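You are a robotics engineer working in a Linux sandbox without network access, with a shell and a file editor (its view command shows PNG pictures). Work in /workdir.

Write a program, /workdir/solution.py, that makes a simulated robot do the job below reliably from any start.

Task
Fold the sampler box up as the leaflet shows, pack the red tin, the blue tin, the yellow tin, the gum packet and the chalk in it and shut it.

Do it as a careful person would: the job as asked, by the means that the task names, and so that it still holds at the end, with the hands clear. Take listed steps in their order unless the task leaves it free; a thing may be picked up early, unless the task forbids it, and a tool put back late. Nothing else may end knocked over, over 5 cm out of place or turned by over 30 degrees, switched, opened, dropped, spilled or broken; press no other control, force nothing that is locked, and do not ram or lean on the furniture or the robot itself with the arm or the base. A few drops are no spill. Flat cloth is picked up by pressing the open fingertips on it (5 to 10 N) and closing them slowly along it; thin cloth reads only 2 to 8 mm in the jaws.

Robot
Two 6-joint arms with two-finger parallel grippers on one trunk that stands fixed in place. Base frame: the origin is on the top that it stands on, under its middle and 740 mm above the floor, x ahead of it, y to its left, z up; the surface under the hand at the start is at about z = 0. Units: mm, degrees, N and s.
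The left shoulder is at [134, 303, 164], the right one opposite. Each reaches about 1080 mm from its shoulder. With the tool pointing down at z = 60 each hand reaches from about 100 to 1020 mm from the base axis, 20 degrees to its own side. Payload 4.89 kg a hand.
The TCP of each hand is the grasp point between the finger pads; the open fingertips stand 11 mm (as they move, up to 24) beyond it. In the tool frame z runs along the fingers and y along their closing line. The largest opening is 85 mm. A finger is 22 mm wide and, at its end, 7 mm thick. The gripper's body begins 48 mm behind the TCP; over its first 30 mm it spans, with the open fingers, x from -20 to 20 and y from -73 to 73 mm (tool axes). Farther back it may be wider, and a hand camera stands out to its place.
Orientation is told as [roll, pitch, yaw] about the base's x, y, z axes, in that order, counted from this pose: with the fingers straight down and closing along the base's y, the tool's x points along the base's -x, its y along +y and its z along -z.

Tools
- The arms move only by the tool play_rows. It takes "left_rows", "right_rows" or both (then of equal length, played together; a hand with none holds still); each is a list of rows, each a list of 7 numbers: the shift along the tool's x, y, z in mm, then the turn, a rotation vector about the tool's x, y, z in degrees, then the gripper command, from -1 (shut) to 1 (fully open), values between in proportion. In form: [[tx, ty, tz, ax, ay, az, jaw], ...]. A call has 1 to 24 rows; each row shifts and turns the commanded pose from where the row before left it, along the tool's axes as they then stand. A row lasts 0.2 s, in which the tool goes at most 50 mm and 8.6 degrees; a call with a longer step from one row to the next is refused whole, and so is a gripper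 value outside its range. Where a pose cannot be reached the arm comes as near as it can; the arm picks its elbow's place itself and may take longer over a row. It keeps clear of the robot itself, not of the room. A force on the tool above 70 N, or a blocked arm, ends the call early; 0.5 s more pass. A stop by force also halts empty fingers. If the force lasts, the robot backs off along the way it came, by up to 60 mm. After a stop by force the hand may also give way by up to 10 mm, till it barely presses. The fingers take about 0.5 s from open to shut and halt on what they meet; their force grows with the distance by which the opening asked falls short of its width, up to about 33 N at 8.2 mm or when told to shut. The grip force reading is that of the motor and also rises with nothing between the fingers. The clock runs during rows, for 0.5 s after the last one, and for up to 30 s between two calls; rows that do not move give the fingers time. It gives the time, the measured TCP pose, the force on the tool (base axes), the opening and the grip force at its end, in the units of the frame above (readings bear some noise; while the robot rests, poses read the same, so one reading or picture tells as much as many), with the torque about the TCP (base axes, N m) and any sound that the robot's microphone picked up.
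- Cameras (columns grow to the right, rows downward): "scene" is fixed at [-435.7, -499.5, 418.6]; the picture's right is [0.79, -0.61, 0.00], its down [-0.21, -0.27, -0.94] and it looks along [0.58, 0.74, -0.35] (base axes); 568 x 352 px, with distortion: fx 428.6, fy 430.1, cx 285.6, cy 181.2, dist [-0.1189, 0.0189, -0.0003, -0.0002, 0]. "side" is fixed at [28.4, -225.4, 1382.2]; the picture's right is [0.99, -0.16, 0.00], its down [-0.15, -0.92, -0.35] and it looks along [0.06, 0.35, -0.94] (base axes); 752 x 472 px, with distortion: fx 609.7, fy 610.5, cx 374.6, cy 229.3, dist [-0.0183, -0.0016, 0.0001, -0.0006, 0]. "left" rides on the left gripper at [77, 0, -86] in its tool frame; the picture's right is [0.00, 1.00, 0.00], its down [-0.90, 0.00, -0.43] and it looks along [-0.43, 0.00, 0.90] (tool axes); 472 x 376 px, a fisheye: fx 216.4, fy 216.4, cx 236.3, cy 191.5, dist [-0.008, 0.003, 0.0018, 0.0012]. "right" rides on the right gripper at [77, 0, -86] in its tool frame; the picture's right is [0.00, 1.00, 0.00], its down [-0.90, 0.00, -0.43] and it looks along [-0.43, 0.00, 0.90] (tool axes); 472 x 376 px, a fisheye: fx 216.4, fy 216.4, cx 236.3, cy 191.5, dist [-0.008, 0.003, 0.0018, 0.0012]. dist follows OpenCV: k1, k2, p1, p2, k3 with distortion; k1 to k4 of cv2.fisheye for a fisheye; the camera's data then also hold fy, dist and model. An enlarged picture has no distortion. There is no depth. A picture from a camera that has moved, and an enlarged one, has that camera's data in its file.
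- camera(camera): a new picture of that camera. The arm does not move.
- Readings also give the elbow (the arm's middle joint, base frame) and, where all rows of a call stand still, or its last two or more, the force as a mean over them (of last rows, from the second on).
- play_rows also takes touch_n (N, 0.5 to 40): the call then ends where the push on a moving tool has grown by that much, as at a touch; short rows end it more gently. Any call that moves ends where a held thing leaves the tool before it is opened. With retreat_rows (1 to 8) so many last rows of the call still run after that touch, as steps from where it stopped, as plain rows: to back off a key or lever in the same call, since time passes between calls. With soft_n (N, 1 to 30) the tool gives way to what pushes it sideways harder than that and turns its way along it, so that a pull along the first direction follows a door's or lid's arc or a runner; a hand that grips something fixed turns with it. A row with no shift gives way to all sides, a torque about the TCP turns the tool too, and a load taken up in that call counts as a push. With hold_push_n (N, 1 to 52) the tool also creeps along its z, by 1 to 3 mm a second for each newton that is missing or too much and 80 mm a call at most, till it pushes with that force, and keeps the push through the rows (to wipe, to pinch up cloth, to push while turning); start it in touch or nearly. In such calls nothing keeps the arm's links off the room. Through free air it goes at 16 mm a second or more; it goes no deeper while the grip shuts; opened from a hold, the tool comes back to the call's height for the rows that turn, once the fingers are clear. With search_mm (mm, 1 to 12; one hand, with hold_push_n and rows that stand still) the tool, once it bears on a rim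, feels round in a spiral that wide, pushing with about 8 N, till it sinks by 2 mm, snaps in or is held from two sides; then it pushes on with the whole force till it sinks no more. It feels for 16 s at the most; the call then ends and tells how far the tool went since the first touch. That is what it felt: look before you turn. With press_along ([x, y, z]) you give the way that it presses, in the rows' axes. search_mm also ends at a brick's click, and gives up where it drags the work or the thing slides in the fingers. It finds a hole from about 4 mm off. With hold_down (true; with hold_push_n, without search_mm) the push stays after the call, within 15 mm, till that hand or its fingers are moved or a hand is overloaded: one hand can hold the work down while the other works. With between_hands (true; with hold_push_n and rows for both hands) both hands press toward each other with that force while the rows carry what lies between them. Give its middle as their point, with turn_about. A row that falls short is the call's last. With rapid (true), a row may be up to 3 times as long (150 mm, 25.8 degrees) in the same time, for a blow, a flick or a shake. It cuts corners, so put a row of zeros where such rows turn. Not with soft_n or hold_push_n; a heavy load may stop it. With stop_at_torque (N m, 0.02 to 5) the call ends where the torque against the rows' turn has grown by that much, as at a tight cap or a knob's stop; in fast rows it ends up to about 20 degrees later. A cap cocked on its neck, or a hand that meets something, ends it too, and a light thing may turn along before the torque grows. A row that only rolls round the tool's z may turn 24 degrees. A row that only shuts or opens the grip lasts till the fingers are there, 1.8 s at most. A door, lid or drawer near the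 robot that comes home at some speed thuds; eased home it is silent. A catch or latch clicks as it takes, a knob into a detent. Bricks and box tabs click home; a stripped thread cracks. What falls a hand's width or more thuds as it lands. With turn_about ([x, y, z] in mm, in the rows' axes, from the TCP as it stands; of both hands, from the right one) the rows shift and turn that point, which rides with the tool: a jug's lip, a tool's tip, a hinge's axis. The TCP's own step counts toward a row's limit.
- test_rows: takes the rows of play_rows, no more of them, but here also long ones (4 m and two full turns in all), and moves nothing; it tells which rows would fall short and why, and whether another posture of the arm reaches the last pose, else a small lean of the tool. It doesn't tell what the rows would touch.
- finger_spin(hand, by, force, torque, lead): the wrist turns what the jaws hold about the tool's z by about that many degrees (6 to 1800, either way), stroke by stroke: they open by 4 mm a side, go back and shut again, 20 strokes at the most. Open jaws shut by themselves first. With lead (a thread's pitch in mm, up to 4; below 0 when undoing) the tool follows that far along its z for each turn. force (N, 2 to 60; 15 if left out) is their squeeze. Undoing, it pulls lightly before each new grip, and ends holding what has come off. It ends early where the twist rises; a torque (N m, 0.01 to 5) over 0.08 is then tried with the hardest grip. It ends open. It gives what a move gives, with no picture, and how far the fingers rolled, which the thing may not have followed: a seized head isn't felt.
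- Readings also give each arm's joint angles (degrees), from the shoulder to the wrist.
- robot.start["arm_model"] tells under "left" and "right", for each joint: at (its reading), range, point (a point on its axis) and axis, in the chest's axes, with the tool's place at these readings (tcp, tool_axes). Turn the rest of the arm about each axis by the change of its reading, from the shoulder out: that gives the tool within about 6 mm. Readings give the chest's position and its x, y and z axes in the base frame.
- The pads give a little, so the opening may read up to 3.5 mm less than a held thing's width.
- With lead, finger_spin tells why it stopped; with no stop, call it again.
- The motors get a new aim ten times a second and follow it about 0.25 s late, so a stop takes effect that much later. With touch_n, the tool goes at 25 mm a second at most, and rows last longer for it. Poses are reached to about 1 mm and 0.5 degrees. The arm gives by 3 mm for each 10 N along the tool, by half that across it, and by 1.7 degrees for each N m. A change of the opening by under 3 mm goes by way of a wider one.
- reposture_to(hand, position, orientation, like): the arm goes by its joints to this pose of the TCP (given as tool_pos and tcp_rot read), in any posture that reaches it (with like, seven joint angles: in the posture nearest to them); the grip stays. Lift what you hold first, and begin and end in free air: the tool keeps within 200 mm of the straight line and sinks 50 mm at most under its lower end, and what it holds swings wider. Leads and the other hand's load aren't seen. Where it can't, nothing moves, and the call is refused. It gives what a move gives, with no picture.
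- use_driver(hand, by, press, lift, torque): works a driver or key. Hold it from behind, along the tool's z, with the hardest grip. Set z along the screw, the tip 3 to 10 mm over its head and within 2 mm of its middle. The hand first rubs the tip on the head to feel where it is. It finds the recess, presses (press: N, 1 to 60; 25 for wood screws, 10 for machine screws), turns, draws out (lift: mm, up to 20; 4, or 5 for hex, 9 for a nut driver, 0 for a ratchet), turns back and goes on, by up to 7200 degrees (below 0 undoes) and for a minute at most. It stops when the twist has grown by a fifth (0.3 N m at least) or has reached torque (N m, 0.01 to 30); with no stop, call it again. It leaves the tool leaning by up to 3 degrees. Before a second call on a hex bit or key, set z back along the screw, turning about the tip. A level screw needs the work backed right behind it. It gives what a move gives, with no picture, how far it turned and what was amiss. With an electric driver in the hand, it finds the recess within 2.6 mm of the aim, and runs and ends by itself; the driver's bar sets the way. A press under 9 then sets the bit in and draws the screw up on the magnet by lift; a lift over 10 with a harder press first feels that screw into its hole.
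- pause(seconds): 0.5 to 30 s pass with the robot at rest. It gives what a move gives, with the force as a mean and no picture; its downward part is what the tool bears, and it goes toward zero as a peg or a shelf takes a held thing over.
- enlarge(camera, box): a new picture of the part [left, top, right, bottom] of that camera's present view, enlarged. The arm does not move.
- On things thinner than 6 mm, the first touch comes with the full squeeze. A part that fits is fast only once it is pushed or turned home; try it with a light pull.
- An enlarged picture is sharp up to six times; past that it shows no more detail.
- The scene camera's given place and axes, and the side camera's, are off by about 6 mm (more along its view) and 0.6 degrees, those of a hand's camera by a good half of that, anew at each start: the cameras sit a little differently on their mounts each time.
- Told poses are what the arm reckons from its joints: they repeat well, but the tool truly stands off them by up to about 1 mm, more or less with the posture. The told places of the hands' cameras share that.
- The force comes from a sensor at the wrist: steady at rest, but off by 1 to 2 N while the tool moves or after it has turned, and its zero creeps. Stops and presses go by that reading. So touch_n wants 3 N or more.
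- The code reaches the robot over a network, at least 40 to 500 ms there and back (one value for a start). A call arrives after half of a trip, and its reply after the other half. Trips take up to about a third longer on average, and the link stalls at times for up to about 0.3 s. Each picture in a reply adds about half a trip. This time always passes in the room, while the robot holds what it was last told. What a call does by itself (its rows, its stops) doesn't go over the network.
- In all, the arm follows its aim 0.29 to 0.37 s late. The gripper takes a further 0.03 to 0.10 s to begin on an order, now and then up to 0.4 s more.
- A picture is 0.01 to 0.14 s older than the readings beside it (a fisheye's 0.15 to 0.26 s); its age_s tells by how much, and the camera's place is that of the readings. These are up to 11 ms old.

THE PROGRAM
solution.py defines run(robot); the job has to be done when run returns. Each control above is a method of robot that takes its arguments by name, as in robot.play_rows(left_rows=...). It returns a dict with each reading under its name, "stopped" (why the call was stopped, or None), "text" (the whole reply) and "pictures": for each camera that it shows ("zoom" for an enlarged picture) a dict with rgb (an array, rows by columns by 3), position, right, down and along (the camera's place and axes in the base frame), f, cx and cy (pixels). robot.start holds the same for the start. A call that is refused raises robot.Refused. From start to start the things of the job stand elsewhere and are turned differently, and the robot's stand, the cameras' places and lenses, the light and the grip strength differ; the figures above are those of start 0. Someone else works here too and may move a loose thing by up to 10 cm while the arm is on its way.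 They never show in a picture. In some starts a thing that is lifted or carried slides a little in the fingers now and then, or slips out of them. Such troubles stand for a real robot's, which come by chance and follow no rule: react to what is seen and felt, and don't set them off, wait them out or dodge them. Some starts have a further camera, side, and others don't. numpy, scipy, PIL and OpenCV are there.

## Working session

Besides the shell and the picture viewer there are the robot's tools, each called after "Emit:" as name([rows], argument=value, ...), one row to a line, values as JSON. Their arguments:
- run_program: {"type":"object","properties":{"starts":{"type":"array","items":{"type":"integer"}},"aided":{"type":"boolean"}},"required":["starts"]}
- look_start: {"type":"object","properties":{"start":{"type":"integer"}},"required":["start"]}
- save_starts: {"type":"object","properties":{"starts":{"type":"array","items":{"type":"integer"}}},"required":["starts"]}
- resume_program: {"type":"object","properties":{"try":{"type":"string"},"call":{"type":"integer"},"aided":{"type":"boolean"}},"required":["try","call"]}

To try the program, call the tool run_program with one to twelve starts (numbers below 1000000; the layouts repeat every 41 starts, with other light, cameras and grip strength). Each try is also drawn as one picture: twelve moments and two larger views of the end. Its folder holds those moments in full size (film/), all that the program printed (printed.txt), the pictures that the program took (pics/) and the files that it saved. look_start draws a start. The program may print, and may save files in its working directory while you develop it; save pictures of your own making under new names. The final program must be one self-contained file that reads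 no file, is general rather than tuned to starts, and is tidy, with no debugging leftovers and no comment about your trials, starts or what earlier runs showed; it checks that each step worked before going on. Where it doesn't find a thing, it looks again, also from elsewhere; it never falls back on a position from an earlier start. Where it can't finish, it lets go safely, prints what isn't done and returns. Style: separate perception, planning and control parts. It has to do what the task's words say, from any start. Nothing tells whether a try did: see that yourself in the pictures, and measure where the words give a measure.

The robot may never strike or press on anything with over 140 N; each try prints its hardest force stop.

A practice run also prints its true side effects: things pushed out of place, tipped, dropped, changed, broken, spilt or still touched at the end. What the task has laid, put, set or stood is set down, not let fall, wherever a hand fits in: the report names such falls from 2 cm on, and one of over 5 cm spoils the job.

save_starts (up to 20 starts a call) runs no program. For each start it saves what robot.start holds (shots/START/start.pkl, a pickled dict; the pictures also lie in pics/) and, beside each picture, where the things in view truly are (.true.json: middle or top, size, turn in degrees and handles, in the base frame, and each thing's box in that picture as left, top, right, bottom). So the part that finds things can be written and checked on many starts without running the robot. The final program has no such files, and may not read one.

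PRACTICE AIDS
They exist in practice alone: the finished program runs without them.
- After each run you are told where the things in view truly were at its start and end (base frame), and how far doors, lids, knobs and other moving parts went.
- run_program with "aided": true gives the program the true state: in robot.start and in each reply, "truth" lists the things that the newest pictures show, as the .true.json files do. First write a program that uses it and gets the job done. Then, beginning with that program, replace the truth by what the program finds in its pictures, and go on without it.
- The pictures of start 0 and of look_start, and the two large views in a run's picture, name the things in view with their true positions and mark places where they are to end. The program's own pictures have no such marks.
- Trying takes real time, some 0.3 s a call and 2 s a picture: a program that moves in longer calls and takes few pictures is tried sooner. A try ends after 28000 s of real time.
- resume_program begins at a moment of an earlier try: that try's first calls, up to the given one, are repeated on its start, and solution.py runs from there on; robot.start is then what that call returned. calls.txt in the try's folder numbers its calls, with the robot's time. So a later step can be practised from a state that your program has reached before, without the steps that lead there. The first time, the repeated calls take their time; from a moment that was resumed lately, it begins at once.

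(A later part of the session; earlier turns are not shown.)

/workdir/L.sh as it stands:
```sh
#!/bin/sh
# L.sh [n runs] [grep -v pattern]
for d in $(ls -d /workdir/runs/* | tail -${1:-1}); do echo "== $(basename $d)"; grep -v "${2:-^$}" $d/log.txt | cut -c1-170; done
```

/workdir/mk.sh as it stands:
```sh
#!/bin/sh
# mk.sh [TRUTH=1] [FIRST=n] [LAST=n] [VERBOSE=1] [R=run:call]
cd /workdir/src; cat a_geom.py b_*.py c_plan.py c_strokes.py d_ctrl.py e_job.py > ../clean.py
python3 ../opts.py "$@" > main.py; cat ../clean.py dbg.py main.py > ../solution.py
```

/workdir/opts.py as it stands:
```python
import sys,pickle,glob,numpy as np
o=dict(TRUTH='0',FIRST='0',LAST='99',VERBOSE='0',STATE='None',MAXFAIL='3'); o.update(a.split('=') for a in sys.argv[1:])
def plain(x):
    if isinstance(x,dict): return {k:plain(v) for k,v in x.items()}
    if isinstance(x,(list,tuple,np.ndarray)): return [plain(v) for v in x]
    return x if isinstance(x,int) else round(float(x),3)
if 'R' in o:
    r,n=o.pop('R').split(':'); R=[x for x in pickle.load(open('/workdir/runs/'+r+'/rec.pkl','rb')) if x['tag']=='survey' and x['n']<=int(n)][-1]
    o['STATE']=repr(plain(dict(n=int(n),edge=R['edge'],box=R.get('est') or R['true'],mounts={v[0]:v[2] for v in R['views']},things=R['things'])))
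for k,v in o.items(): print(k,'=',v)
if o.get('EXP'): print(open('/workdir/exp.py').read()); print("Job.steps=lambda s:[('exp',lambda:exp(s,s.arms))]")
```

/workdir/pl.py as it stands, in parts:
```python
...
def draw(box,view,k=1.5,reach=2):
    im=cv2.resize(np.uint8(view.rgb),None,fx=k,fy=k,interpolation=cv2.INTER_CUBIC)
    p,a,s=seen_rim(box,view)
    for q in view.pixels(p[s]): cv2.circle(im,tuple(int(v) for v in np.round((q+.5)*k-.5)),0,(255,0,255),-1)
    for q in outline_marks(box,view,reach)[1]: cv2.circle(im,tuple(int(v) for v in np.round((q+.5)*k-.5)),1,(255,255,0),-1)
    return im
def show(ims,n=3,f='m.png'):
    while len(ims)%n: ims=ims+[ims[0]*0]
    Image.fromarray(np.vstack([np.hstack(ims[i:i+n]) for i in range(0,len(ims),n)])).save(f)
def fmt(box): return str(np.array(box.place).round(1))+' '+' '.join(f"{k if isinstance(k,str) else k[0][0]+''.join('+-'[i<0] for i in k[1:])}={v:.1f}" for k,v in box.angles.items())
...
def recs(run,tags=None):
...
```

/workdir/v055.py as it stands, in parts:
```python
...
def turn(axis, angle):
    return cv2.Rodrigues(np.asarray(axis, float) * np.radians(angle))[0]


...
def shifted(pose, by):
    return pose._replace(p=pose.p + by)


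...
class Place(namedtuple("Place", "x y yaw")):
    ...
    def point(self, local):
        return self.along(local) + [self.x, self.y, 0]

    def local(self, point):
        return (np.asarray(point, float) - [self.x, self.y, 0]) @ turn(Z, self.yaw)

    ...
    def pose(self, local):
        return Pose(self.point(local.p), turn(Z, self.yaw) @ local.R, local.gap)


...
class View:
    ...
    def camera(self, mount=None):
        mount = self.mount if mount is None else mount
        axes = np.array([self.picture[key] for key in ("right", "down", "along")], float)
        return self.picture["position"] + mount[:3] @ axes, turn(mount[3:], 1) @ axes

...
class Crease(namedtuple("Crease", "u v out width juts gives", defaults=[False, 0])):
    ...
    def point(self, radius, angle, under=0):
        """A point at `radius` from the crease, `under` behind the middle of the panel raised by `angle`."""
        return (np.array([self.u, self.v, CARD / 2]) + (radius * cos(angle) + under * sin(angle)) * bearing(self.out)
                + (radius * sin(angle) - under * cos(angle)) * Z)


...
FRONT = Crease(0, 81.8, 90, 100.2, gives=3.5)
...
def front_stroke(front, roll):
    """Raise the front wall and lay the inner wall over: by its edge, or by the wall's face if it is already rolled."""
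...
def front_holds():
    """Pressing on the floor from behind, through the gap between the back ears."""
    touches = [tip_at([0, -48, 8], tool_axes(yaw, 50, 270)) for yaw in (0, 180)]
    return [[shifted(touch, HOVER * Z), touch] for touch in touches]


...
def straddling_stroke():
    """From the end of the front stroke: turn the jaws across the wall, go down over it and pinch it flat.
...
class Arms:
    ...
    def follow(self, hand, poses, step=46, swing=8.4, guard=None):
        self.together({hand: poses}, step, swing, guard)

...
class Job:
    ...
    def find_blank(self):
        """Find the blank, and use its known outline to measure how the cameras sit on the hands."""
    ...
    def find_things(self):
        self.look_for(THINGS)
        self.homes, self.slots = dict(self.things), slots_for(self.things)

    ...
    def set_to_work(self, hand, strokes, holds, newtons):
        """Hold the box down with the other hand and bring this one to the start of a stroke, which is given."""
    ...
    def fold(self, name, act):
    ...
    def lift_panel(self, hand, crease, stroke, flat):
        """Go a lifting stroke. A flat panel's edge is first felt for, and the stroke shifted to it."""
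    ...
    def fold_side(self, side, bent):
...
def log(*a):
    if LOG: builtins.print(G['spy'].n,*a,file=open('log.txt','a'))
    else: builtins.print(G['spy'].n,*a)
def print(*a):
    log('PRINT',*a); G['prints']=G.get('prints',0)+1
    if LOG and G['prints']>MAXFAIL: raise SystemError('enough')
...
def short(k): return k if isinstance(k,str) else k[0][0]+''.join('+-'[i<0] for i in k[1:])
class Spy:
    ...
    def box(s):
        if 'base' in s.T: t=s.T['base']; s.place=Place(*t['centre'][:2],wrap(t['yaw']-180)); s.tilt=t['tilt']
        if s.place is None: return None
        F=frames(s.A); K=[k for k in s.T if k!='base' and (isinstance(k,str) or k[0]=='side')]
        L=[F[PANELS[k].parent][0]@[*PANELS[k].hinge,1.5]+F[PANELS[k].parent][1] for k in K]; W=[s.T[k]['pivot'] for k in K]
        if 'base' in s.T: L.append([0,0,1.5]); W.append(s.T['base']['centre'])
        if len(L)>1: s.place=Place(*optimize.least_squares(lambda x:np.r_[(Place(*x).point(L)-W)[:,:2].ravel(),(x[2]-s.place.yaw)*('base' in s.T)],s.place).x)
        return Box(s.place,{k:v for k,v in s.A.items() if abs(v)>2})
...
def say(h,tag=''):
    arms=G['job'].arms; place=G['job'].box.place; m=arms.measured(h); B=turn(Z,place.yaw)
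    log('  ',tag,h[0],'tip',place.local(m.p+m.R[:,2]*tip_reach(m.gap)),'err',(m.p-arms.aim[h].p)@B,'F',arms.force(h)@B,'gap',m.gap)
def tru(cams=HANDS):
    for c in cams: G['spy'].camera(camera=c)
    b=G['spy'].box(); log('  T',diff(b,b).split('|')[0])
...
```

```bash
cd /workdir && cat src/b_2see.py
```

```text
# ----------------------------------------------------------------------------
# Perception: the box
# ----------------------------------------------------------------------------

MOUNT_SPREAD = np.array([3, 3, 3, 0.4, 0.4, 0.4])
MAT_REDNESS, MAT_YELLOWNESS = -0.26, 0.125


def morphed(mask, operation, size):
    return cv2.morphologyEx(np.uint8(mask), operation, np.ones((size, size))) > 0


def shades(rgb):
    """Redness, yellowness and lightness, on scales of logarithms so that the first two do not change in a shadow."""
    red, green, blue = np.moveaxis(np.log(cv2.GaussianBlur(rgb, (0, 0), 0.8) + 6), -1, 0)
    return red - green, green - blue, (red + green + blue) / 3


def without_cast(rgb):
    """Take out the colour cast of light and camera by the mat, which is the greenest wide patch in any picture."""
    redness, yellowness, light = shades(rgb)
    greenness = cv2.blur(yellowness - redness, (5, 5))
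    greenness[(greenness > 0.7) | (light < 3.3)] = -1
    mat = np.abs(greenness - np.percentile(ndimage.minimum_filter(greenness, 7), 99, method="nearest")) < 0.1
    seen = np.maximum(np.median(rgb[mat], axis=0), 1)
    return np.float32(rgb * ((seen[1] + 6) * np.exp([MAT_REDNESS, 0, -MAT_YELLOWNESS]) - 6) / seen)


class View:
    """A picture of a hand's fisheye. `mount` corrects the camera's told place; `blockers` are capsules in the way."""

    def __init__(self, hand, picture, mount, blockers):
        self.hand, self.picture, self.mount, self.blockers = hand, picture, mount, blockers
        self.rgb = without_cast(np.asarray(picture["rgb"], np.float32))
        self.redness, self.yellowness, self.light = shades(self.rgb)
        self.mat = np.float32((self.redness < -0.12) & (self.yellowness > 0))
        self.card = np.float32((self.redness > 0.03) & (self.yellowness > 0.08))
        self.light -= (self.light * self.mat).sum() / max(self.mat.sum(), 1)

    def camera(self, mount=None):
        mount = self.mount if mount is None else mount
        axes = np.array([self.picture[key] for key in ("right", "down", "along")], float)
        return self.picture["position"] + mount[:3] @ axes, turn(mount[3:], 1) @ axes

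    def pixels(self, points, mount=None):
        (eye, axes), lens = self.camera(mount), self.picture
        local = (points - eye) @ axes.T
        radius = np.hypot(local[..., 0], local[..., 1]) + 1e-9
        angle = np.arctan2(radius, local[..., 2])
        scale = angle * np.polyval([*lens["dist"][::-1], 1], angle ** 2) / radius
        return local[..., :2] * scale[..., None] * [lens["f"], lens["fy"]] + [lens["cx"], lens["cy"]]

    def on_level(self, pixels, z):
        """Where the rays of these pixels meet a level plane."""
        (eye, axes), lens = self.camera(), self.picture
        bent = (np.asarray(pixels, float) - [lens["cx"], lens["cy"]]) / [lens["f"], lens["fy"]]
        radius = np.linalg.norm(bent, axis=-1, keepdims=True) + 1e-9
        angle = radius / np.polyval([*lens["dist"][::-1], 1], radius ** 2)
        rays = np.concatenate([bent / radius * np.sin(angle), np.cos(angle)], -1) @ axes
        return eye + rays * (z - eye[2]) / np.minimum(rays[..., 2:], -1e-3)

    def framed(self, pixels):
        rows, columns = self.light.shape
        return ((pixels > 3).all(-1) & (pixels < [columns - 4, rows - 4]).all(-1)
                & (np.linalg.norm(pixels - [self.picture["cx"], self.picture["cy"]], axis=-1) < 0.48 * columns))

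    def shows(self, points):
        """Which points lie in the picture and are not hidden by the robot."""
        sight = np.stack([np.broadcast_to(self.camera()[0], points.shape), points], -2)[..., None, :, :]
        return self.framed(self.pixels(points)) & (least_gap(sight, np.zeros(1), *self.blockers) > 0)

    def at(self, layer, points):
        pixels = np.float32(self.pixels(points)).reshape(len(points), -1, 2)
        return cv2.remap(layer, pixels, None, cv2.INTER_LINEAR).reshape(points.shape[:-1] + layer.shape[2:])


def rim_of(outline):
    """Points along the edges of both faces of a panel, and the edges' directions."""
    ring = np.c_[outline, np.zeros(len(outline))]
    rim = [(a + (b - a) * (i + 0.5) / count + z * Z, (b - a) / np.linalg.norm(b - a))
           for a, b in zip(ring, np.roll(ring, -1, 0)) for count in [int(np.linalg.norm(b - a) / 6)]
           for i in range(count) for z in (0, CARD)]
    return np.array(rim).transpose(1, 0, 2)


RIMS = {name: rim_of(panel.outline) for name, panel in PANELS.items()}
RIM_PANEL = np.concatenate([np.full(rim.shape[1], i) for i, rim in enumerate(RIMS.values())])


def rim_points(box):
    return box.place.point(np.vstack([RIMS[name][0] @ axes.T + shift for name, (axes, shift) in frames(box.angles).items()]))


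def first_hit(box, eye, points):
    """At what share of the way from the eye to each point the ray first meets card."""
    eye, points = box.place.local(eye), box.place.local(points)
    nearest = np.full(points.shape[:-1], np.inf)
    for name, (axes, shift) in frames(box.angles).items():
        ring = np.c_[PANELS[name].outline, np.zeros(len(PANELS[name].outline))]
        faces = np.vstack([np.cross(np.roll(ring, -1, 0) - ring, Z), Z, -Z])
        ahead = np.r_[dot(faces[:-2], ring), CARD, 0] - faces @ ((eye - shift) @ axes)
        closing = (points - eye) @ axes @ faces.T + 1e-12
        enters = np.where(closing < 0, ahead / closing, 0).max(-1)
        leaves = np.where(closing > 0, ahead / closing, np.inf).min(-1)
        nearest = np.minimum(nearest, np.where(enters < leaves, enters, np.inf))
    return nearest


def seen_rim(box, view):
    """The rim points, the directions across their edges as the camera sees them, and which of them it shows."""
    eye, points = view.camera()[0], rim_points(box)
    along = box.place.along(np.vstack([RIMS[name][1] @ axes.T for name, (axes, _) in frames(box.angles).items()]))
    across = np.cross(along, points - eye)
    across /= np.linalg.norm(across, axis=-1, keepdims=True)
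    middles = box.place.point([ring.mean(0) for ring in corners(box.angles).values()])
    across *= np.sign(dot(across, points - middles[RIM_PANEL]))[:, None]
    return points, across, view.shows(points) & (first_hit(box, eye, points) > 0.998)


def outline_marks(box, view, reach):
    """Where card gives way to the mat within `reach` of the box's expected outline.

    Gives the numbers of the rim points, the pixels found for them, and the outline's normals in the picture.
    """
    points, across, shown = seen_rim(box, view)
    beyond = points[:, None] + across[:, None] * np.array([0.1, 2.5, 5])[:, None]
    index = np.flatnonzero(shown & np.isinf(first_hit(box, view.camera()[0], beyond)).all(1))
    if not len(index):
        return index, np.zeros((0, 2)), np.zeros((0, 2))
    centre = view.pixels(points[index])
    normal = view.pixels(points[index] + across[index]) - centre
    scale = np.linalg.norm(normal, axis=-1, keepdims=True)
    normal /= scale
    steps, flank = np.arange(-40, 40.1, 0.5), 6
    lines = np.float32(centre[:, None] + normal[:, None] * steps[:, None])
    card, mat, rgb = (cv2.remap(layer, lines, None, cv2.INTER_LINEAR) for layer in (view.card, view.mat, view.rgb))
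    brown = rgb[..., 0] - rgb[..., 1]
    fall = -ndimage.gaussian_filter1d(brown, 2, order=1)
    fitting = (np.roll(card, flank, 1) * np.roll(mat, -flank, 1) > 0.5) & (np.abs(steps) < np.minimum(reach * scale + 1, 35))
    worth = fall * fitting * view.framed(lines) * (1 - np.abs(steps) / 80)
    row, best = np.arange(len(index))[:, None], worth.argmax(1)[:, None]
    window = brown[row, np.clip(best + np.arange(-flank - 1, flank + 2), 0, len(steps) - 1)]
    inner, outer = window[:, :3].mean(1), window[:, -3:].mean(1)
    share = (window[:, 3:-3].mean(1) - outer) / np.maximum(inner - outer, 1)
    offset = steps[best[:, 0]] + (share - 0.5) * (2 * flank - 3) * 0.5
    found = worth.max(1) > 0.3
    return index[found], (centre + normal * offset[:, None])[found], normal[found]


def fit_outline(box, views, free=(), reaches=(9, 4, 2), calibrate=False):
    """Move the box, its `free` creases and perhaps the cameras' mounts until the outline lies on that in the views.

    Gives the box and the number of marks that agree with it.
    """
    free = list(free)
    hands = sorted({view.hand for view in views}) if calibrate else []
    first = np.r_[box.place, [box.angles.get(name, 0) for name in free], np.zeros(6 * len(hands))]
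    spread = np.r_[4, 4, 2, np.full(len(free), 3), np.tile(MOUNT_SPREAD, len(hands))]

    def unpack(x):
        return (Box(Place(*x[:3]), {**box.angles, **dict(zip(free, x[3:]))}),
                dict(zip(hands, x[3 + len(free):].reshape(-1, 6))))

    def misses(x):
        trial, mounts = unpack(x)
        points = rim_points(trial)
        return np.concatenate([dot(view.pixels(points[index], mounts.get(view.hand)) - pixels, normal)
                               for view, (index, pixels, normal) in zip(views, marks)])

    x = first
    for reach in reaches:
        marks = [outline_marks(unpack(x)[0], view, reach) for view in views]
        for _ in range(3):
            weight = (1 + (misses(x) / (0.3 * reach)) ** 2) ** -0.5
            x = optimize.least_squares(lambda y: np.r_[weight * misses(y), (y - first) / spread], x,
                                       x_scale=spread, max_nfev=4).x
        for view in views:
            view.mount = unpack(x)[1].get(view.hand, view.mount)
    return unpack(x)[0], int((np.abs(misses(x)) < 1.5).sum())


def face_points(angles):
    """Points on the panels, a little inside their rims."""
    rings = [ring for name, ring in corners(angles).items() if name not in ("top", ("tab", 1), ("tab", -1))]
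    return np.vstack([ring.mean(0) + 0.8 * (ring + share * (np.roll(ring, 1, 0) - ring) - ring.mean(0))
                      for ring in rings for share in (0, 0.33, 0.67)])


def bare_share(box, views):
    """How much of where the box is expected shows the mat instead."""
    points = box.place.point(face_points(box.angles))
    bare = np.concatenate([view.at(view.mat, points)[view.shows(points)] for view in views])
    return bare.sum() / max(len(bare), 10)


def halo_points(angles):
    """Points on the table some 20 mm outside the box."""
    shadow = np.zeros((80, 80), np.uint8)
    for ring in corners(angles).values():
        cv2.fillConvexPoly(shadow, np.int32(ring[:, 1::-1] / 10 + 40.5), 1)
    halo = np.argwhere(morphed(shadow, cv2.MORPH_DILATE, 5) & ~morphed(shadow, cv2.MORPH_DILATE, 3))[::3]
    return np.c_[10.0 * (halo - 40), np.zeros(len(halo))]


def search_place(box, views, edge, reach, swing):
    """The place, within `reach` and `swing` of the box's, that puts most of it on card and has most mat around it."""
    grid = np.arange(-reach, reach + 1, 10.0)
    spots = np.stack(np.meshgrid(grid + box.place.x, grid + box.place.y, 0), -1).reshape(-1, 1, 3)
    faces, halo = face_points(box.angles), halo_points(box.angles)
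    for_card, for_mat = np.repeat([[1, -4], [-0.5, 2]], [len(faces), len(halo)], 0).T
    best = (-np.inf, box.place)
    for yaw in np.arange(-swing, swing + 1, 4.0) + box.place.yaw:
        points = spots + Place(0, 0, yaw).along(np.vstack([faces, halo]))
        card, mat = np.moveaxis(sum(view.at(np.dstack([view.card, view.mat]), points) for view in views), -1, 0)
        worth = (card * (points[..., 0] > edge)) @ for_card + mat @ for_mat
        best = max(best, (worth.max(), Place(*spots[worth.argmax(), 0, :2], yaw)))
    return box._replace(place=best[1])


def hanging_on(name):
    return [name] + [lower for child, panel in PANELS.items() if panel.parent == name for lower in hanging_on(child)]


def edge_evidence(box, views, names):
    """How clearly the views show edges where these panels have theirs, less what shows mat in their place."""
    mine = np.isin(RIM_PANEL, [list(PANELS).index(name) for name in names])
    evidence = []
    for view in views:
        points, across, shown = seen_rim(box, view)
        pixel = np.linalg.norm(points - view.camera()[0], axis=-1, keepdims=True) / view.picture["f"]
        flanks = points[:, None] + (across * pixel)[:, None] * np.array([-1.2, 1.2])[:, None]
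        step = np.hypot(np.diff(view.at(view.light, flanks)), 1.5 * np.diff(view.at(view.redness, flanks)))[:, 0]
        bare = view.at(view.mat, points - 3 * across * pixel) * np.isfinite(first_hit(box, view.camera()[0], points - 6 * across * pixel))
        evidence.append((np.minimum(step / 0.15, 1) - 0.25 - bare)[shown & mine])
    return np.concatenate(evidence).sum()


def search_angles(box, views, trials):
    """The crease angles, out of these trials, that the views bear out best."""
    names = list({lower for trial in trials for name in trial for lower in hanging_on(name)})
    return max((box._replace(angles={**box.angles, **trial}) for trial in trials),
               key=lambda trial: edge_evidence(trial, views, names))


def relocate(box, views, edge, trials):
    """Bring what is believed of the box up to date. `trials` holds angles to try for the creases in doubt."""
    def bent(guess):
        return search_angles(guess, views, trials) if trials else guess

    def refined(guess):
        guess = bent(fit_outline(guess, views, reaches=(14, 7, 3))[0])
        return fit_outline(guess, views, guess.angles, reaches=(4, 2))

    found, marks = refined(box)
    if marks < 60 or bare_share(found, views) > 0.06 or found.place.offset(box.place) > 12:
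        rivals = [refined(guess) for guess in (bent(box), search_place(box, views, edge, 130, 44))]
        found, marks = max((found, marks), *rivals, key=lambda fit: fit[1])
    if marks < 25:
        raise Trouble("the box is not to be seen")
    return found


def has_moved(box, views):
    found, marks = fit_outline(box, views, reaches=(9, 4))
    return found.place.offset(box.place) > 8 or marks < 12 or bare_share(box, views) > 0.12
```

```bash
cd /workdir && sed -n '420,476p' runs/055_start77/calls.txt | awk '{printf "%s:%.1f%s ", $1, $2-p, substr($4,1,2); p=$2}'; echo; export OMP_NUM_THREADS=1; cat > t.py <<'E'
exec(open('pl.py').read())
ims=[]
for r in recs((55,77),['survey']):
    if r['n'] in (373,451):
        for v in r['V'](): ims.append(draw(r['est'],v,1.3))
        print(r['n'],fmt(r['est']),'|',fmt(r['true']))
show(ims,2)
E
python3 t.py
```

```text
420:749.8ca 421:3.1pl 422:3.1pl 423:1.1pa 424:0.2ca 425:0.1ca 426:3.8pl 427:0.9pl 428:1.0pl 429:0.9pl 430:1.1pa 431:1.4pl 432:1.3pl 433:1.0pl 434:2.2pl 435:0.9pl 436:1.1pa 437:1.1pl 438:5.6pl 439:5.2pl 440:5.5pl 441:4.2pl 442:1.3pl 443:1.6pl 444:1.1pl 445:1.5pl 446:1.6pl 447:2.3pl 448:2.0pl 449:1.1pa 450:0.1ca 451:0.2ca 452:5.9pl 453:3.4pl 454:1.1pa 455:0.1ca 456:0.1ca 457:3.8pl 458:1.0pl 459:0.9pl 460:0.9pl 461:1.1pa 462:1.4pl 463:1.3pl 464:1.0pl 465:3.2pl 466:1.0pl 467:0.9pl 468:1.0pl 469:1.0pa 470:1.2pl 471:5.5pl 472:2.0pl 473:5.5pl 474:3.6pl 475:2.0pl 476:1.5pl 
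373 [ 15.5 170.5 -90. ] s+=82.9 s-=81.9 e++=86.5 e-+=84.2 e--=84.6 e+-=84.0 front=26.4 top=-0.8 inner=-0.7 | [ 73.1 173.8 -89.3] e+-=84.0 e-+=84.3 s-=82.8 s+=81.4 front=32.6 e--=83.4 top=5.7 inner=28.3 e++=84.6
451 [ 22.7 188.1 -95.7] s+=80.3 s-=82.7 e++=86.8 e-+=84.7 e--=84.8 e+-=84.1 front=48.9 top=53.4 inner=18.9 | [ 23.  188.3 -95.8] e+-=83.8 e-+=84.7 s-=82.6 s+=81.6 front=50.8 e--=83.2 top=11.4 inner=61.4 e++=85.0
```

View /workdir/m.png

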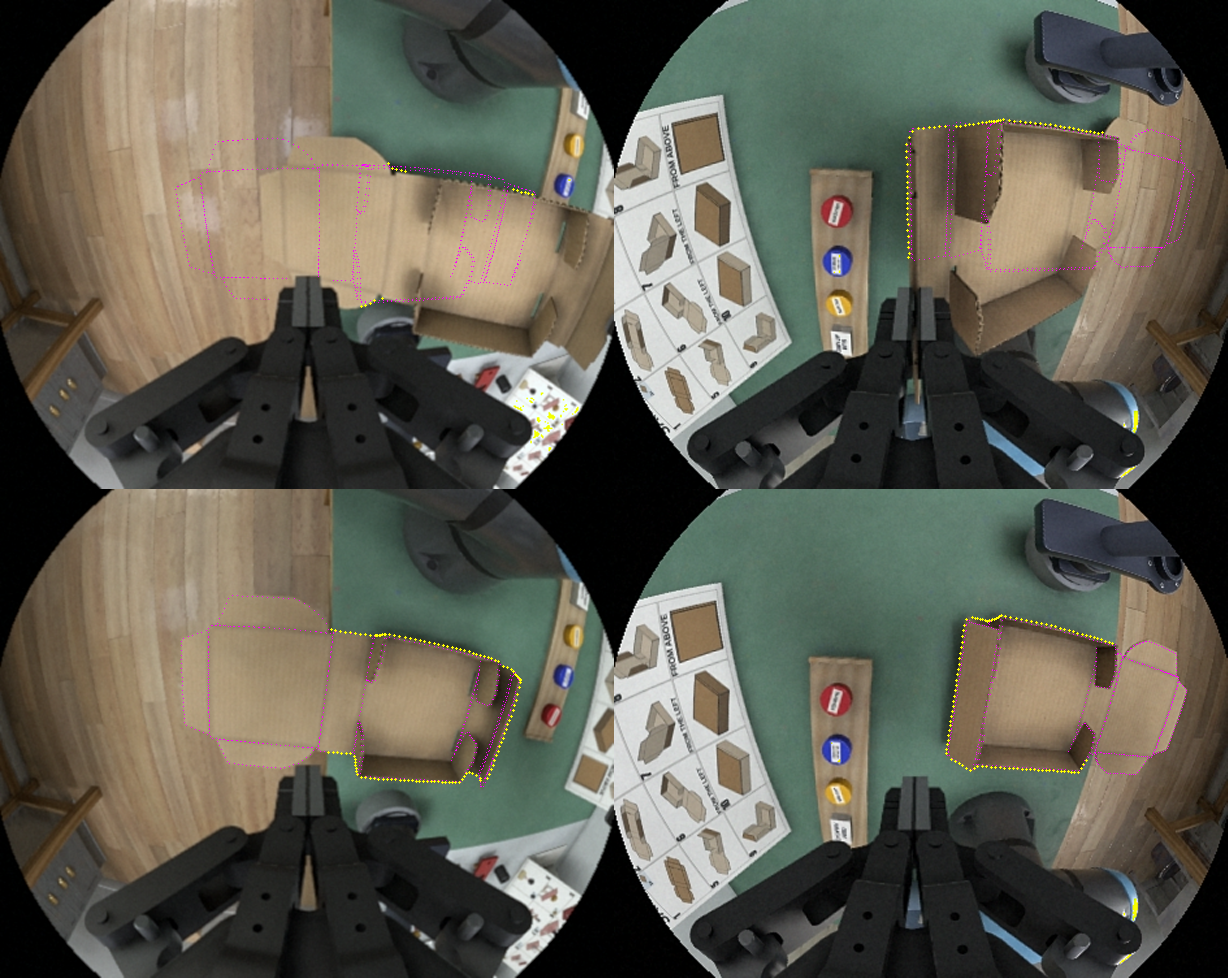

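```bash
cd /workdir
cp exp.py exp_drop.py; cat > exp.py <<'E'
def exp(s,arms):
    place=s.box.place
    def T(tag):
        G['spy'].camera(camera='right'); G['spy'].camera(camera='left'); A=G['spy'].A; b=G['spy'].box()
        say('right',tag+' f=%.0f t=%.0f i=%.0f dv=%.1f'%(A['front'],A['top'],A['inner'],place.local(b.place.point([0,0,0]))[1])+str([short(k) for k in('front','top','inner') if k not in G['spy'].T]))
    stroke = s.set_to_work("right", [front_stroke(0,0)], front_holds(), 42)
    st=s.lift_panel("right", FRONT, stroke[:-7], True); d=st[2].p-stroke[2].p; log('shift',d@turn(Z,place.yaw))
    T('90')
    for i,p in enumerate(stroke[-7:]):
        arms.follow('right',[shifted(p,d)],5,guard=35)
        if i%2==0: T('roll')
    s.busy["right"] = 40
    for p in straddling_stroke()[:9]:
        try: arms.follow("right", [place.pose(p)], 3, 6, guard=35)
        except Trouble: T('STOP'); break
        T('str')
E
./mk.sh R=055_start77:332 EXP=1
```

```text
(no output)
```

Emit:
resume_program(try="055_start77", call=332, aided=true)

```text
start 77: the program ran to its end; ended at 654 s after 69 calls; force stops 0; side effects: sampler inner is still touched; sampler is still touched; picture: runs/056_start77/film.png
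truly, at the start (base frame, mm): sampler box middle [53.0, 226.0, 2.0], turned -161.0 degrees; tin middle [279.0, 191.0, 18.0], turned 68.0 degrees; sampler box inside top [54.0, 224.0, 3.0], turned -161.0 degrees; tin middle [287.0, 261.0, 18.0], turned 83.0 degrees; tin middle [295.0, 330.0, 18.0], turned 98.0 degrees; gum packet middle [304.0, 407.0, 18.0], turned 83.0 degrees; chalk middle [314.0, 489.0, 18.0], turned 83.0 degrees; leaflet middle [524.0, 234.0, 133.0], turned -85.0 degrees; painting t-shirt middle [88.0, 674.0, 38.0], its own corners (two of the hem, then the upper outer ends) [[80.0, 754.0, 6.0], [91.0, 682.0, 5.0], [-10.0, 625.0, 5.0], [164.0, 729.0, 5.0]], the middle of its top edge [64.0, 586.0, 12.0], 20% lying open; basket middle [79.0, 678.0, 35.0], turned 180.0 degrees; sampler box left lid wing middle [213.0, 60.0, 2.0], turned to 0.0 degrees (shut 90.0, open 0.0); tube socket middle [359.0, -230.0, 21.0], turned -90.0 degrees; sampler box left back ear middle [188.0, 162.0, 2.0], turned to 0.0 degrees (shut 90.0, open 0.0); yoke middle [284.0, -222.0, 16.0], turned -90.0 degrees; order board middle [297.0, 340.0, 7.0], turned 83.0 degrees; sampler box lid flap middle [154.0, -59.0, 2.0], turned to 0.0 degrees (shut 90.0, open 0.0)
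truly, at the end (base frame, mm): sampler box middle [25.0, 186.0, 1.0], turned 85.0 degrees; tin middle [280.0, 191.0, 18.0], turned 68.0 degrees; sampler box inside top [24.0, 186.0, 3.0], turned 85.0 degrees; tin middle [288.0, 261.0, 18.0], turned 83.0 degrees; tin middle [296.0, 330.0, 18.0], turned 98.0 degrees; gum packet middle [305.0, 407.0, 18.0], turned 83.0 degrees; chalk middle [314.0, 489.0, 18.0], turned 83.0 degrees; sampler box left front ear middle [99.0, 127.0, 25.0], turned to 89.6 degrees (shut 90.0, open 0.0); sampler box inner wall middle [90.0, 180.0, 27.0], turned to 58.2 degrees (shut 90.0, open 0.0); sampler box wall top middle [103.0, 178.0, 49.0], turned to 97.5 degrees (shut 90.0, open 0.0); sampler box front wall middle [107.0, 178.0, 26.0], turned to 89.6 degrees (shut 90.0, open 0.0); sampler box back wall middle [-80.0, 196.0, 2.0], turned to 0.3 degrees (shut 90.0, open 0.0); sampler box left back ear middle [-60.0, 139.0, 25.0], turned to 84.4 degrees (shut 90.0, open 0.0); sampler box right back ear middle [-50.0, 248.0, 25.0], turned to 83.9 degrees (shut 90.0, open 0.0); sampler box right front ear middle [108.0, 230.0, 25.0], turned to 89.6 degrees (shut 90.0, open 0.0); sampler box left side middle [18.0, 105.0, 26.0], turned to 90.3 degrees (shut 90.0, open 0.0)
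truly, parts that move: sampler box left lid wing turns from 90 (shut) to 0 (open) degrees: 0 at the start, 0 to 0.1 on the way, 0.1 at the end; sampler box left back ear turns from 90 (shut) to 0 (open) degrees: 0 at the start, -10.2 to 144.6 on the way, 84.4 at the end; sampler box lid flap turns from 90 (shut) to 0 (open) degrees: 0 at the start, 0 to 0 on the way, 0 at the end; sampler box back wall turns from 90 (shut) to 0 (open) degrees: -0 at the start, -0.9 to 0.4 on the way, 0.3 at the end; sampler box left side turns from 90 (shut) to 0 (open) degrees: 0 at the start, -0.1 to 139.4 on the way, 90.3 at the end; sampler box lid turns from 90 (shut) to 0 (open) degrees: 0 at the start, -1.4 to 0.2 on the way, -1.4 at the end; sampler box right back ear turns from 90 (shut) to 0 (open) degrees: 0 at the start, -17 to 143.7 on the way, 83.9 at the end; sampler box right front ear turns from 90 (shut) to 0 (open) degrees: -0 at the start, -17.1 to 145.2 on the way, 89.6 at the end
```

```bash
cd /workdir && ./L.sh 1
```

```text
== 056_start77
357 shift [0.  0.4 0. ]
359    90 f=56 t=51 i=13 dv=-1.5[] r tip [-0.1 95.2 84.9] err [0.2 0.8 0.5] F [-0.   1.5  2.2] gap 0.0
362    roll f=65 t=46 i=11 dv=-1.6[] r tip [-0.1 86.8 88.1] err [0.  0.4 0. ] F [ 0.3  1.8 -0.1] gap 0.0
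366    roll f=74 t=46 i=10 dv=-1.5[] r tip [ 0.2 72.9 85.6] err [0.3 0.2 0.4] F [-1.1  1.3  1.9] gap 0.0
370    roll f=82 t=49 i=11 dv=-1.6[] r tip [ 0.  60.7 77.5] err [ 0.1  0.4 -0. ] F [0.6 1.3 1.9] gap 0.0
374    roll f=88 t=53 i=16 dv=-1.3[] r tip [-0.1 51.  67.2] err [-0.1  0.4  1.3] F [ 0.3 -0.1  4.2] gap 0.0
377    str f=88 t=62 i=18 dv=-1.3[] r tip [-0.6 55.1 61.8] err [-0.5  0.1  2. ] F [-1.  -0.2  4.9] gap 0.0
380    str f=91 t=62 i=14 dv=-1.3[] r tip [ 0.  50.2 60.3] err [0.1 0.2 0.5] F [1.2 0.1 1.7] gap 0.0
383    str f=85 t=68 i=15 dv=-1.4[] r tip [-0.2 69.8 61.4] err [-0.2 -0.2  1.6] F [-0.6 -0.9  3.8] gap 40.0
386    str f=86 t=76 i=15 dv=-1.2[] r tip [-0.3 69.4 54.9] err [-0.2  0.5  0.8] F [ 1.3 -0.5  3.5] gap 42.8
389    str f=91 t=82 i=18 dv=-1.3[] r tip [-0.4 65.3 46.1] err [-0.3  0.4  1. ] F [-0.2  0.7  3.8] gap 48.4
392    str f=91 t=95 i=17 dv=-1.3[] r tip [-0.2 65.1 37.2] err [-0.2  0.1  1.1] F [0. 0. 4.] gap 48.9
395    str f=90 t=98 i=28 dv=-1.4[] r tip [ 4.  66.8 28.1] err [-1.  -0.1  1.1] F [-2.  -2.3  3. ] gap 44.4
398    str f=90 t=98 i=43 dv=-1.3[] r tip [17.5 69.4 20.5] err [-0.3 -0.5  0.5] F [-1.5 -3.6  1.6] gap 38.4
401    str f=90 t=98 i=58 dv=-1.3[] r tip [31.2 72.7 14.1] err [-0.7 -0.2  0.1] F [-0.7 -1.7  1.8] gap 30.4
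401 PRINT The box is folded, packed and shut.
401 END t=653 real 117
```

```bash
cd /workdir && cp exp.py exp_front.py; cat > exp.py <<'E'
def exp(s,arms):
    place=s.box.place
    def T(tag):
        G['spy'].camera(camera='right'); G['spy'].camera(camera='left'); A=G['spy'].A; b=G['spy'].box()
        say('right',tag+' f=%.0f t=%.0f i=%.0f dv=%.1f'%(A['front'],A['top'],A['inner'],place.local(b.place.point([0,0,0]))[1])+str([short(k) for k in('front','top','inner') if k not in G['spy'].T]))
    T('0')
    s.busy["right"] = 40
    for p in straddling_stroke()[:9]:
        try: arms.follow("right", [place.pose(p)], 3, 6, guard=20)
        except Trouble: T('STOP'); break
        T('str')
E
./mk.sh R=055_start77:361 EXP=1
```

```text
(no output)
```

Emit:
resume_program(try="055_start77", call=361, aided=true)

```text
start 77: the program ran to its end; ended at 652 s after 29 calls; force stops 0; side effects: sampler inner is still touched; sampler is still touched; picture: runs/057_start77/film.png
truly, at the start (base frame, mm): sampler box middle [53.0, 226.0, 2.0], turned -161.0 degrees; tin middle [279.0, 191.0, 18.0], turned 68.0 degrees; sampler box inside top [54.0, 224.0, 3.0], turned -161.0 degrees; tin middle [287.0, 261.0, 18.0], turned 83.0 degrees; tin middle [295.0, 330.0, 18.0], turned 98.0 degrees; gum packet middle [304.0, 407.0, 18.0], turned 83.0 degrees; chalk middle [314.0, 489.0, 18.0], turned 83.0 degrees; leaflet middle [524.0, 234.0, 133.0], turned -85.0 degrees; painting t-shirt middle [88.0, 674.0, 38.0], its own corners (two of the hem, then the upper outer ends) [[80.0, 754.0, 6.0], [91.0, 682.0, 5.0], [-10.0, 625.0, 5.0], [164.0, 729.0, 5.0]], the middle of its top edge [64.0, 586.0, 12.0], 20% lying open; basket middle [79.0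, 678.0, 35.0], turned 180.0 degrees; sampler box left lid wing middle [213.0, 60.0, 2.0], turned to 0.0 degrees (shut 90.0, open 0.0); tube socket middle [359.0, -230.0, 21.0], turned -90.0 degrees; sampler box left back ear middle [188.0, 162.0, 2.0], turned to 0.0 degrees (shut 90.0, open 0.0); yoke middle [284.0, -222.0, 16.0], turned -90.0 degrees; order board middle [297.0, 340.0, 7.0], turned 83.0 degrees; sampler box lid flap middle [154.0, -59.0, 2.0], turned to 0.0 degrees (shut 90.0, open 0.0)
truly, at the end (base frame, mm): sampler box middle [26.0, 183.0, 1.0], turned 84.0 degrees; tin middle [280.0, 191.0, 18.0], turned 68.0 degrees; sampler box inside top [25.0, 183.0, 3.0], turned 84.0 degrees; tin middle [288.0, 261.0, 18.0], turned 83.0 degrees; tin middle [296.0, 330.0, 18.0], turned 98.0 degrees; gum packet middle [305.0, 407.0, 18.0], turned 83.0 degrees; chalk middle [314.0, 489.0, 18.0], turned 83.0 degrees; sampler box inner wall middle [93.0, 176.0, 34.0], turned to 116.7 degrees (shut 90.0, open 0.0); sampler box left front ear middle [99.0, 121.0, 27.0], turned to 89.5 degrees (shut 90.0, open 0.0); sampler box front wall middle [108.0, 174.0, 26.0], turned to 89.5 degrees (shut 90.0, open 0.0); sampler box wall top middle [106.0, 175.0, 52.0], turned to 37.2 degrees (shut 90.0, open 0.0); sampler box back wall middle [-79.0, 195.0, 2.0], turned to 0.4 degrees (shut 90.0, open 0.0); sampler box left back ear middle [-60.0, 136.0, 27.0], turned to 84.4 degrees (shut 90.0, open 0.0); sampler box right back ear middle [-48.0, 248.0, 27.0], turned to 83.8 degrees (shut 90.0, open 0.0); sampler box right front ear middle [110.0, 228.0, 27.0], turned to 89.5 degrees (shut 90.0, open 0.0); sampler box left side middle [17.0, 101.0, 26.0], turned to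 86.3 degrees (shut 90.0, open 0.0)
truly, parts that move: sampler box left lid wing turns from 90 (shut) to 0 (open) degrees: 0 at the start, 0 to 0 on the way, 0 at the end; sampler box left back ear turns from 90 (shut) to 0 (open) degrees: 0 at the start, 0 to 84.5 on the way, 84.4 at the end; sampler box lid flap turns from 90 (shut) to 0 (open) degrees: 0 at the start, 0 to 0 on the way, 0 at the end; sampler box right back ear turns from 90 (shut) to 0 (open) degrees: 83.9 at the start, 83.8 to 83.9 on the way, 83.8 at the end; sampler box left front ear turns from 90 (shut) to 0 (open) degrees: 84.9 at the start, 84.9 to 93.7 on the way, 89.5 at the end; sampler box right front ear turns from 90 (shut) to 0 (open) degrees: 84.7 at the start, 84.7 to 93.1 on the way, 89.5 at the end; sampler box inner wall turns from 90 (shut) to 0 (open) degrees: 0 at the start, 0 to 116.7 on the way, 116.7 at the end; sampler box wall top turns from 90 (shut) to 0 (open) degrees: 0 at the start, 0 to 37.2 on the way, 37.2 at the end
```

```bash
cd /workdir && ./L.sh 1
```

```text
== 057_start77
363    0 f=91 t=24 i=46 dv=-2.0[] r tip [ 0.1 48.7 66.5] err [0. 0. 0.] F [1.1 0.2 3.5] gap 0.0
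366    str f=88 t=26 i=60 dv=-1.9[] r tip [-0.4 54.7 61.1] err [-0.4 -0.3  1.3] F [-1.1 -0.1  3.5] gap 0.0
369    str f=89 t=24 i=62 dv=-1.9[] r tip [-0.1 49.7 59.9] err [-0.1 -0.2  0.1] F [ 0.5 -0.6  1.8] gap 0.0
372    str f=86 t=23 i=65 dv=-1.8[] r tip [-0.2 70.1 61.1] err [-0.3  0.2  1.2] F [ 1.4 -1.2  3.3] gap 40.5
375    str f=87 t=24 i=72 dv=-1.9[] r tip [ 0.  70.1 55.6] err [0.  1.2 1.6] F [ 0.9 -0.1  4.1] gap 42.0
378    str f=90 t=21 i=85 dv=-1.9[] r tip [-0.6 65.6 47. ] err [-0.7  0.7  1.9] F [-1.2 -0.1  4.7] gap 48.4
381    str f=89 t=21 i=96 dv=-1.9[] r tip [-0.8 64.  39.7] err [-0.8 -0.8  3.4] F [ 0.3 -4.6  8.7] gap 49.6
384    str f=89 t=23 i=104 dv=-1.7[] r tip [ 0.7 64.9 33.6] err [-4.1 -1.8  6. ] F [-9.  -7.5 13.3] gap 48.0
387    str f=89 t=30 i=110 dv=-1.6[] r tip [15.3 68.6 24.9] err [-2.5 -1.2  4.8] F [-5.2 -5.8  9.6] gap 38.8
390    str f=90 t=37 i=117 dv=0.1[] r tip [30.9 71.7 14.7] err [-1.  -1.   0.7] F [-2.7 -5.5  1.9] gap 30.4
390 PRINT The box is folded, packed and shut.
390 END t=652 real 36
```

```bash
cd /workdir
cp exp.py exp_str.py; cat > exp.py <<'E'
def exp(s,arms):
    s.find_blank(); s.find_things()
    wait=arms.wait
    def w(t):
        if t==5:
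            tru(); say('right','R'); say('left','L'); wait(HOLD[0])
        else: wait(t)
    arms.wait=w; HOLD=[30]
    s.fold(("side", 1), lambda bent: s.fold_side(1, 148))
    HOLD[0]=5
    s.fold(("side", -1), lambda bent: s.fold_side(-1, 158))
E
./mk.sh EXP=1
```

```text
(no output)
```

Emit:
run_program(starts=[77], aided=true)

```text
start 77: the program ran to its end; ended at 336 s after 194 calls; force stops 0; side effects: none; picture: runs/058_start77/film.png
truly, at the start (base frame, mm): sampler box middle [53.0, 226.0, 2.0], turned -161.0 degrees; tin middle [279.0, 191.0, 18.0], turned 68.0 degrees; sampler box inside top [54.0, 224.0, 3.0], turned -161.0 degrees; tin middle [287.0, 261.0, 18.0], turned 83.0 degrees; tin middle [295.0, 330.0, 18.0], turned 98.0 degrees; gum packet middle [304.0, 407.0, 18.0], turned 83.0 degrees; chalk middle [314.0, 489.0, 18.0], turned 83.0 degrees; leaflet middle [524.0, 234.0, 133.0], turned -85.0 degrees; painting t-shirt middle [88.0, 674.0, 38.0], its own corners (two of the hem, then the upper outer ends) [[80.0, 754.0, 6.0], [91.0, 682.0, 5.0], [-10.0, 625.0, 5.0], [164.0, 729.0, 5.0]], the middle of its top edge [64.0, 586.0, 12.0], 20% lying open; basket middle [79.0, 678.0, 35.0], turned 180.0 degrees; sampler box left lid wing middle [213.0, 60.0, 2.0], turned to 0.0 degrees (shut 90.0, open 0.0); tube socket middle [359.0, -230.0, 21.0], turned -90.0 degrees; sampler box left back ear middle [188.0, 162.0, 2.0], turned to 0.0 degrees (shut 90.0, open 0.0); yoke middle [284.0, -222.0, 16.0], turned -90.0 degrees; order board middle [297.0, 340.0, 7.0], turned 83.0 degrees; sampler box lid flap middle [154.0, -59.0, 2.0], turned to 0.0 degrees (shut 90.0, open 0.0)
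truly, at the end (base frame, mm): sampler box middle [12.0, 180.0, 2.0], turned 172.0 degrees; tin middle [279.0, 191.0, 18.0], turned 68.0 degrees; sampler box inside top [12.0, 178.0, 3.0], turned 172.0 degrees; tin middle [287.0, 261.0, 18.0], turned 83.0 degrees; tin middle [295.0, 330.0, 18.0], turned 98.0 degrees; gum packet middle [304.0, 407.0, 18.0], turned 83.0 degrees; chalk middle [314.0, 489.0, 18.0], turned 83.0 degrees; sampler box right side middle [-69.0, 191.0, 26.0], turned to 89.5 degrees (shut 90.0, open 0.0); sampler box left side middle [96.0, 169.0, 26.0], turned to 83.2 degrees (shut 90.0, open 0.0); sampler box right front ear middle [-69.0, 296.0, 25.0], turned to -28.6 degrees (shut 90.0, open 0.0); sampler box left front ear middle [111.0, 275.0, 25.0], turned to -0.9 degrees (shut 90.0, open 0.0); sampler box right back ear middle [-95.0, 92.0, 25.0], turned to -28.6 degrees (shut 90.0, open 0.0); sampler box left back ear middle [82.0, 64.0, 25.0], turned to -0.8 degrees (shut 90.0, open 0.0); sampler box front wall middle [26.0, 285.0, 2.0], turned to 0.0 degrees (shut 90.0, open 0.0); sampler box wall top middle [30.0, 312.0, 2.0], turned to -0.0 degrees (shut 90.0, open 0.0); sampler box inner wall middle [34.0, 339.0, 2.0], turned to -0.0 degrees (shut 90.0, open 0.0)
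truly, parts that move: sampler box left lid wing turns from 90 (shut) to 0 (open) degrees: 0 at the start, 0 to 0 on the way, 0 at the end; sampler box left back ear turns from 90 (shut) to 0 (open) degrees: 0 at the start, -10.7 to 0.2 on the way, -0.8 at the end; sampler box lid flap turns from 90 (shut) to 0 (open) degrees: 0 at the start, 0 to 0 on the way, 0 at the end; sampler box back wall turns from 90 (shut) to 0 (open) degrees: -0 at the start, -0 to 0.3 on the way, 0 at the end; sampler box left side turns from 90 (shut) to 0 (open) degrees: 0 at the start, 0 to 139.7 on the way, 83.2 at the end; sampler box lid turns from 90 (shut) to 0 (open) degrees: 0 at the start, 0 to 0 on the way, 0 at the end; sampler box right back ear turns from 90 (shut) to 0 (open) degrees: 0 at the start, -56.6 to 0.3 on the way, -28.6 at the end; sampler box right front ear turns from 90 (shut) to 0 (open) degrees: -0 at the start, -56.6 to 0.2 on the way, -28.6 at the end
```

```bash
cd /workdir && ./L.sh 1
```

```text
== 058_start77
39 BLANK [ 53.5 225.7  19.5]  | err [-0.2 -0.5  0.2]  edge -100.0 [-0.5  1.4  0.3  0.4 -0.1 -0.2] [ 2.  -4.   2.6  0.1 -0.3 -0.1]
68 S [ 42.9 155.8  17. ]  | err [-0.2  0.4  0.4]  3s
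92 S [ 43.8 143.6  16.9]  | err [-0.2  0.1  0.2]  0s
120   T [ 42.9 142.5  16.7] e+-=-8 s+=139 e++=-8 
120    R r tip [ 64.9 -29.   27.1] err [1.6 0.9 3.3] F [ 4.1 -1.   8.3] gap 0.0
120    L l tip [ -5.7 -12.6   5.5] err [-1.1 -0.5 12.6] F [-2.7  7.5 37.9] gap 0.0
132 S [ 43.2 142.8  16.7] s+=83 | err [0.1 0.1 0.3]  2s
152 S [ 11.  179.2  -8. ]  | err [0.5 0.2 0.3]  1s
182   T [ 14.7 180.9  -7.7] e-+=-30 s-=148 e--=-30 
182    R r tip [ 24.4 -27.8   9.9] err [ 2.9  2.  11.8] F [ 5.9 -3.1 33.2] gap 0.0
182    L l tip [-62.7 -29.7  20.5] err [-2.9  0.3  5.9] F [-10.8   3.9  20.2] gap 0.0
194 S [ 12.2 179.7  -7.8] s-=90 | err [ 0.1 -0.1  0.4] e-+:29 e--:29 2s
194 PRINT The box is folded, packed and shut.
194 END t=336 real 372
```

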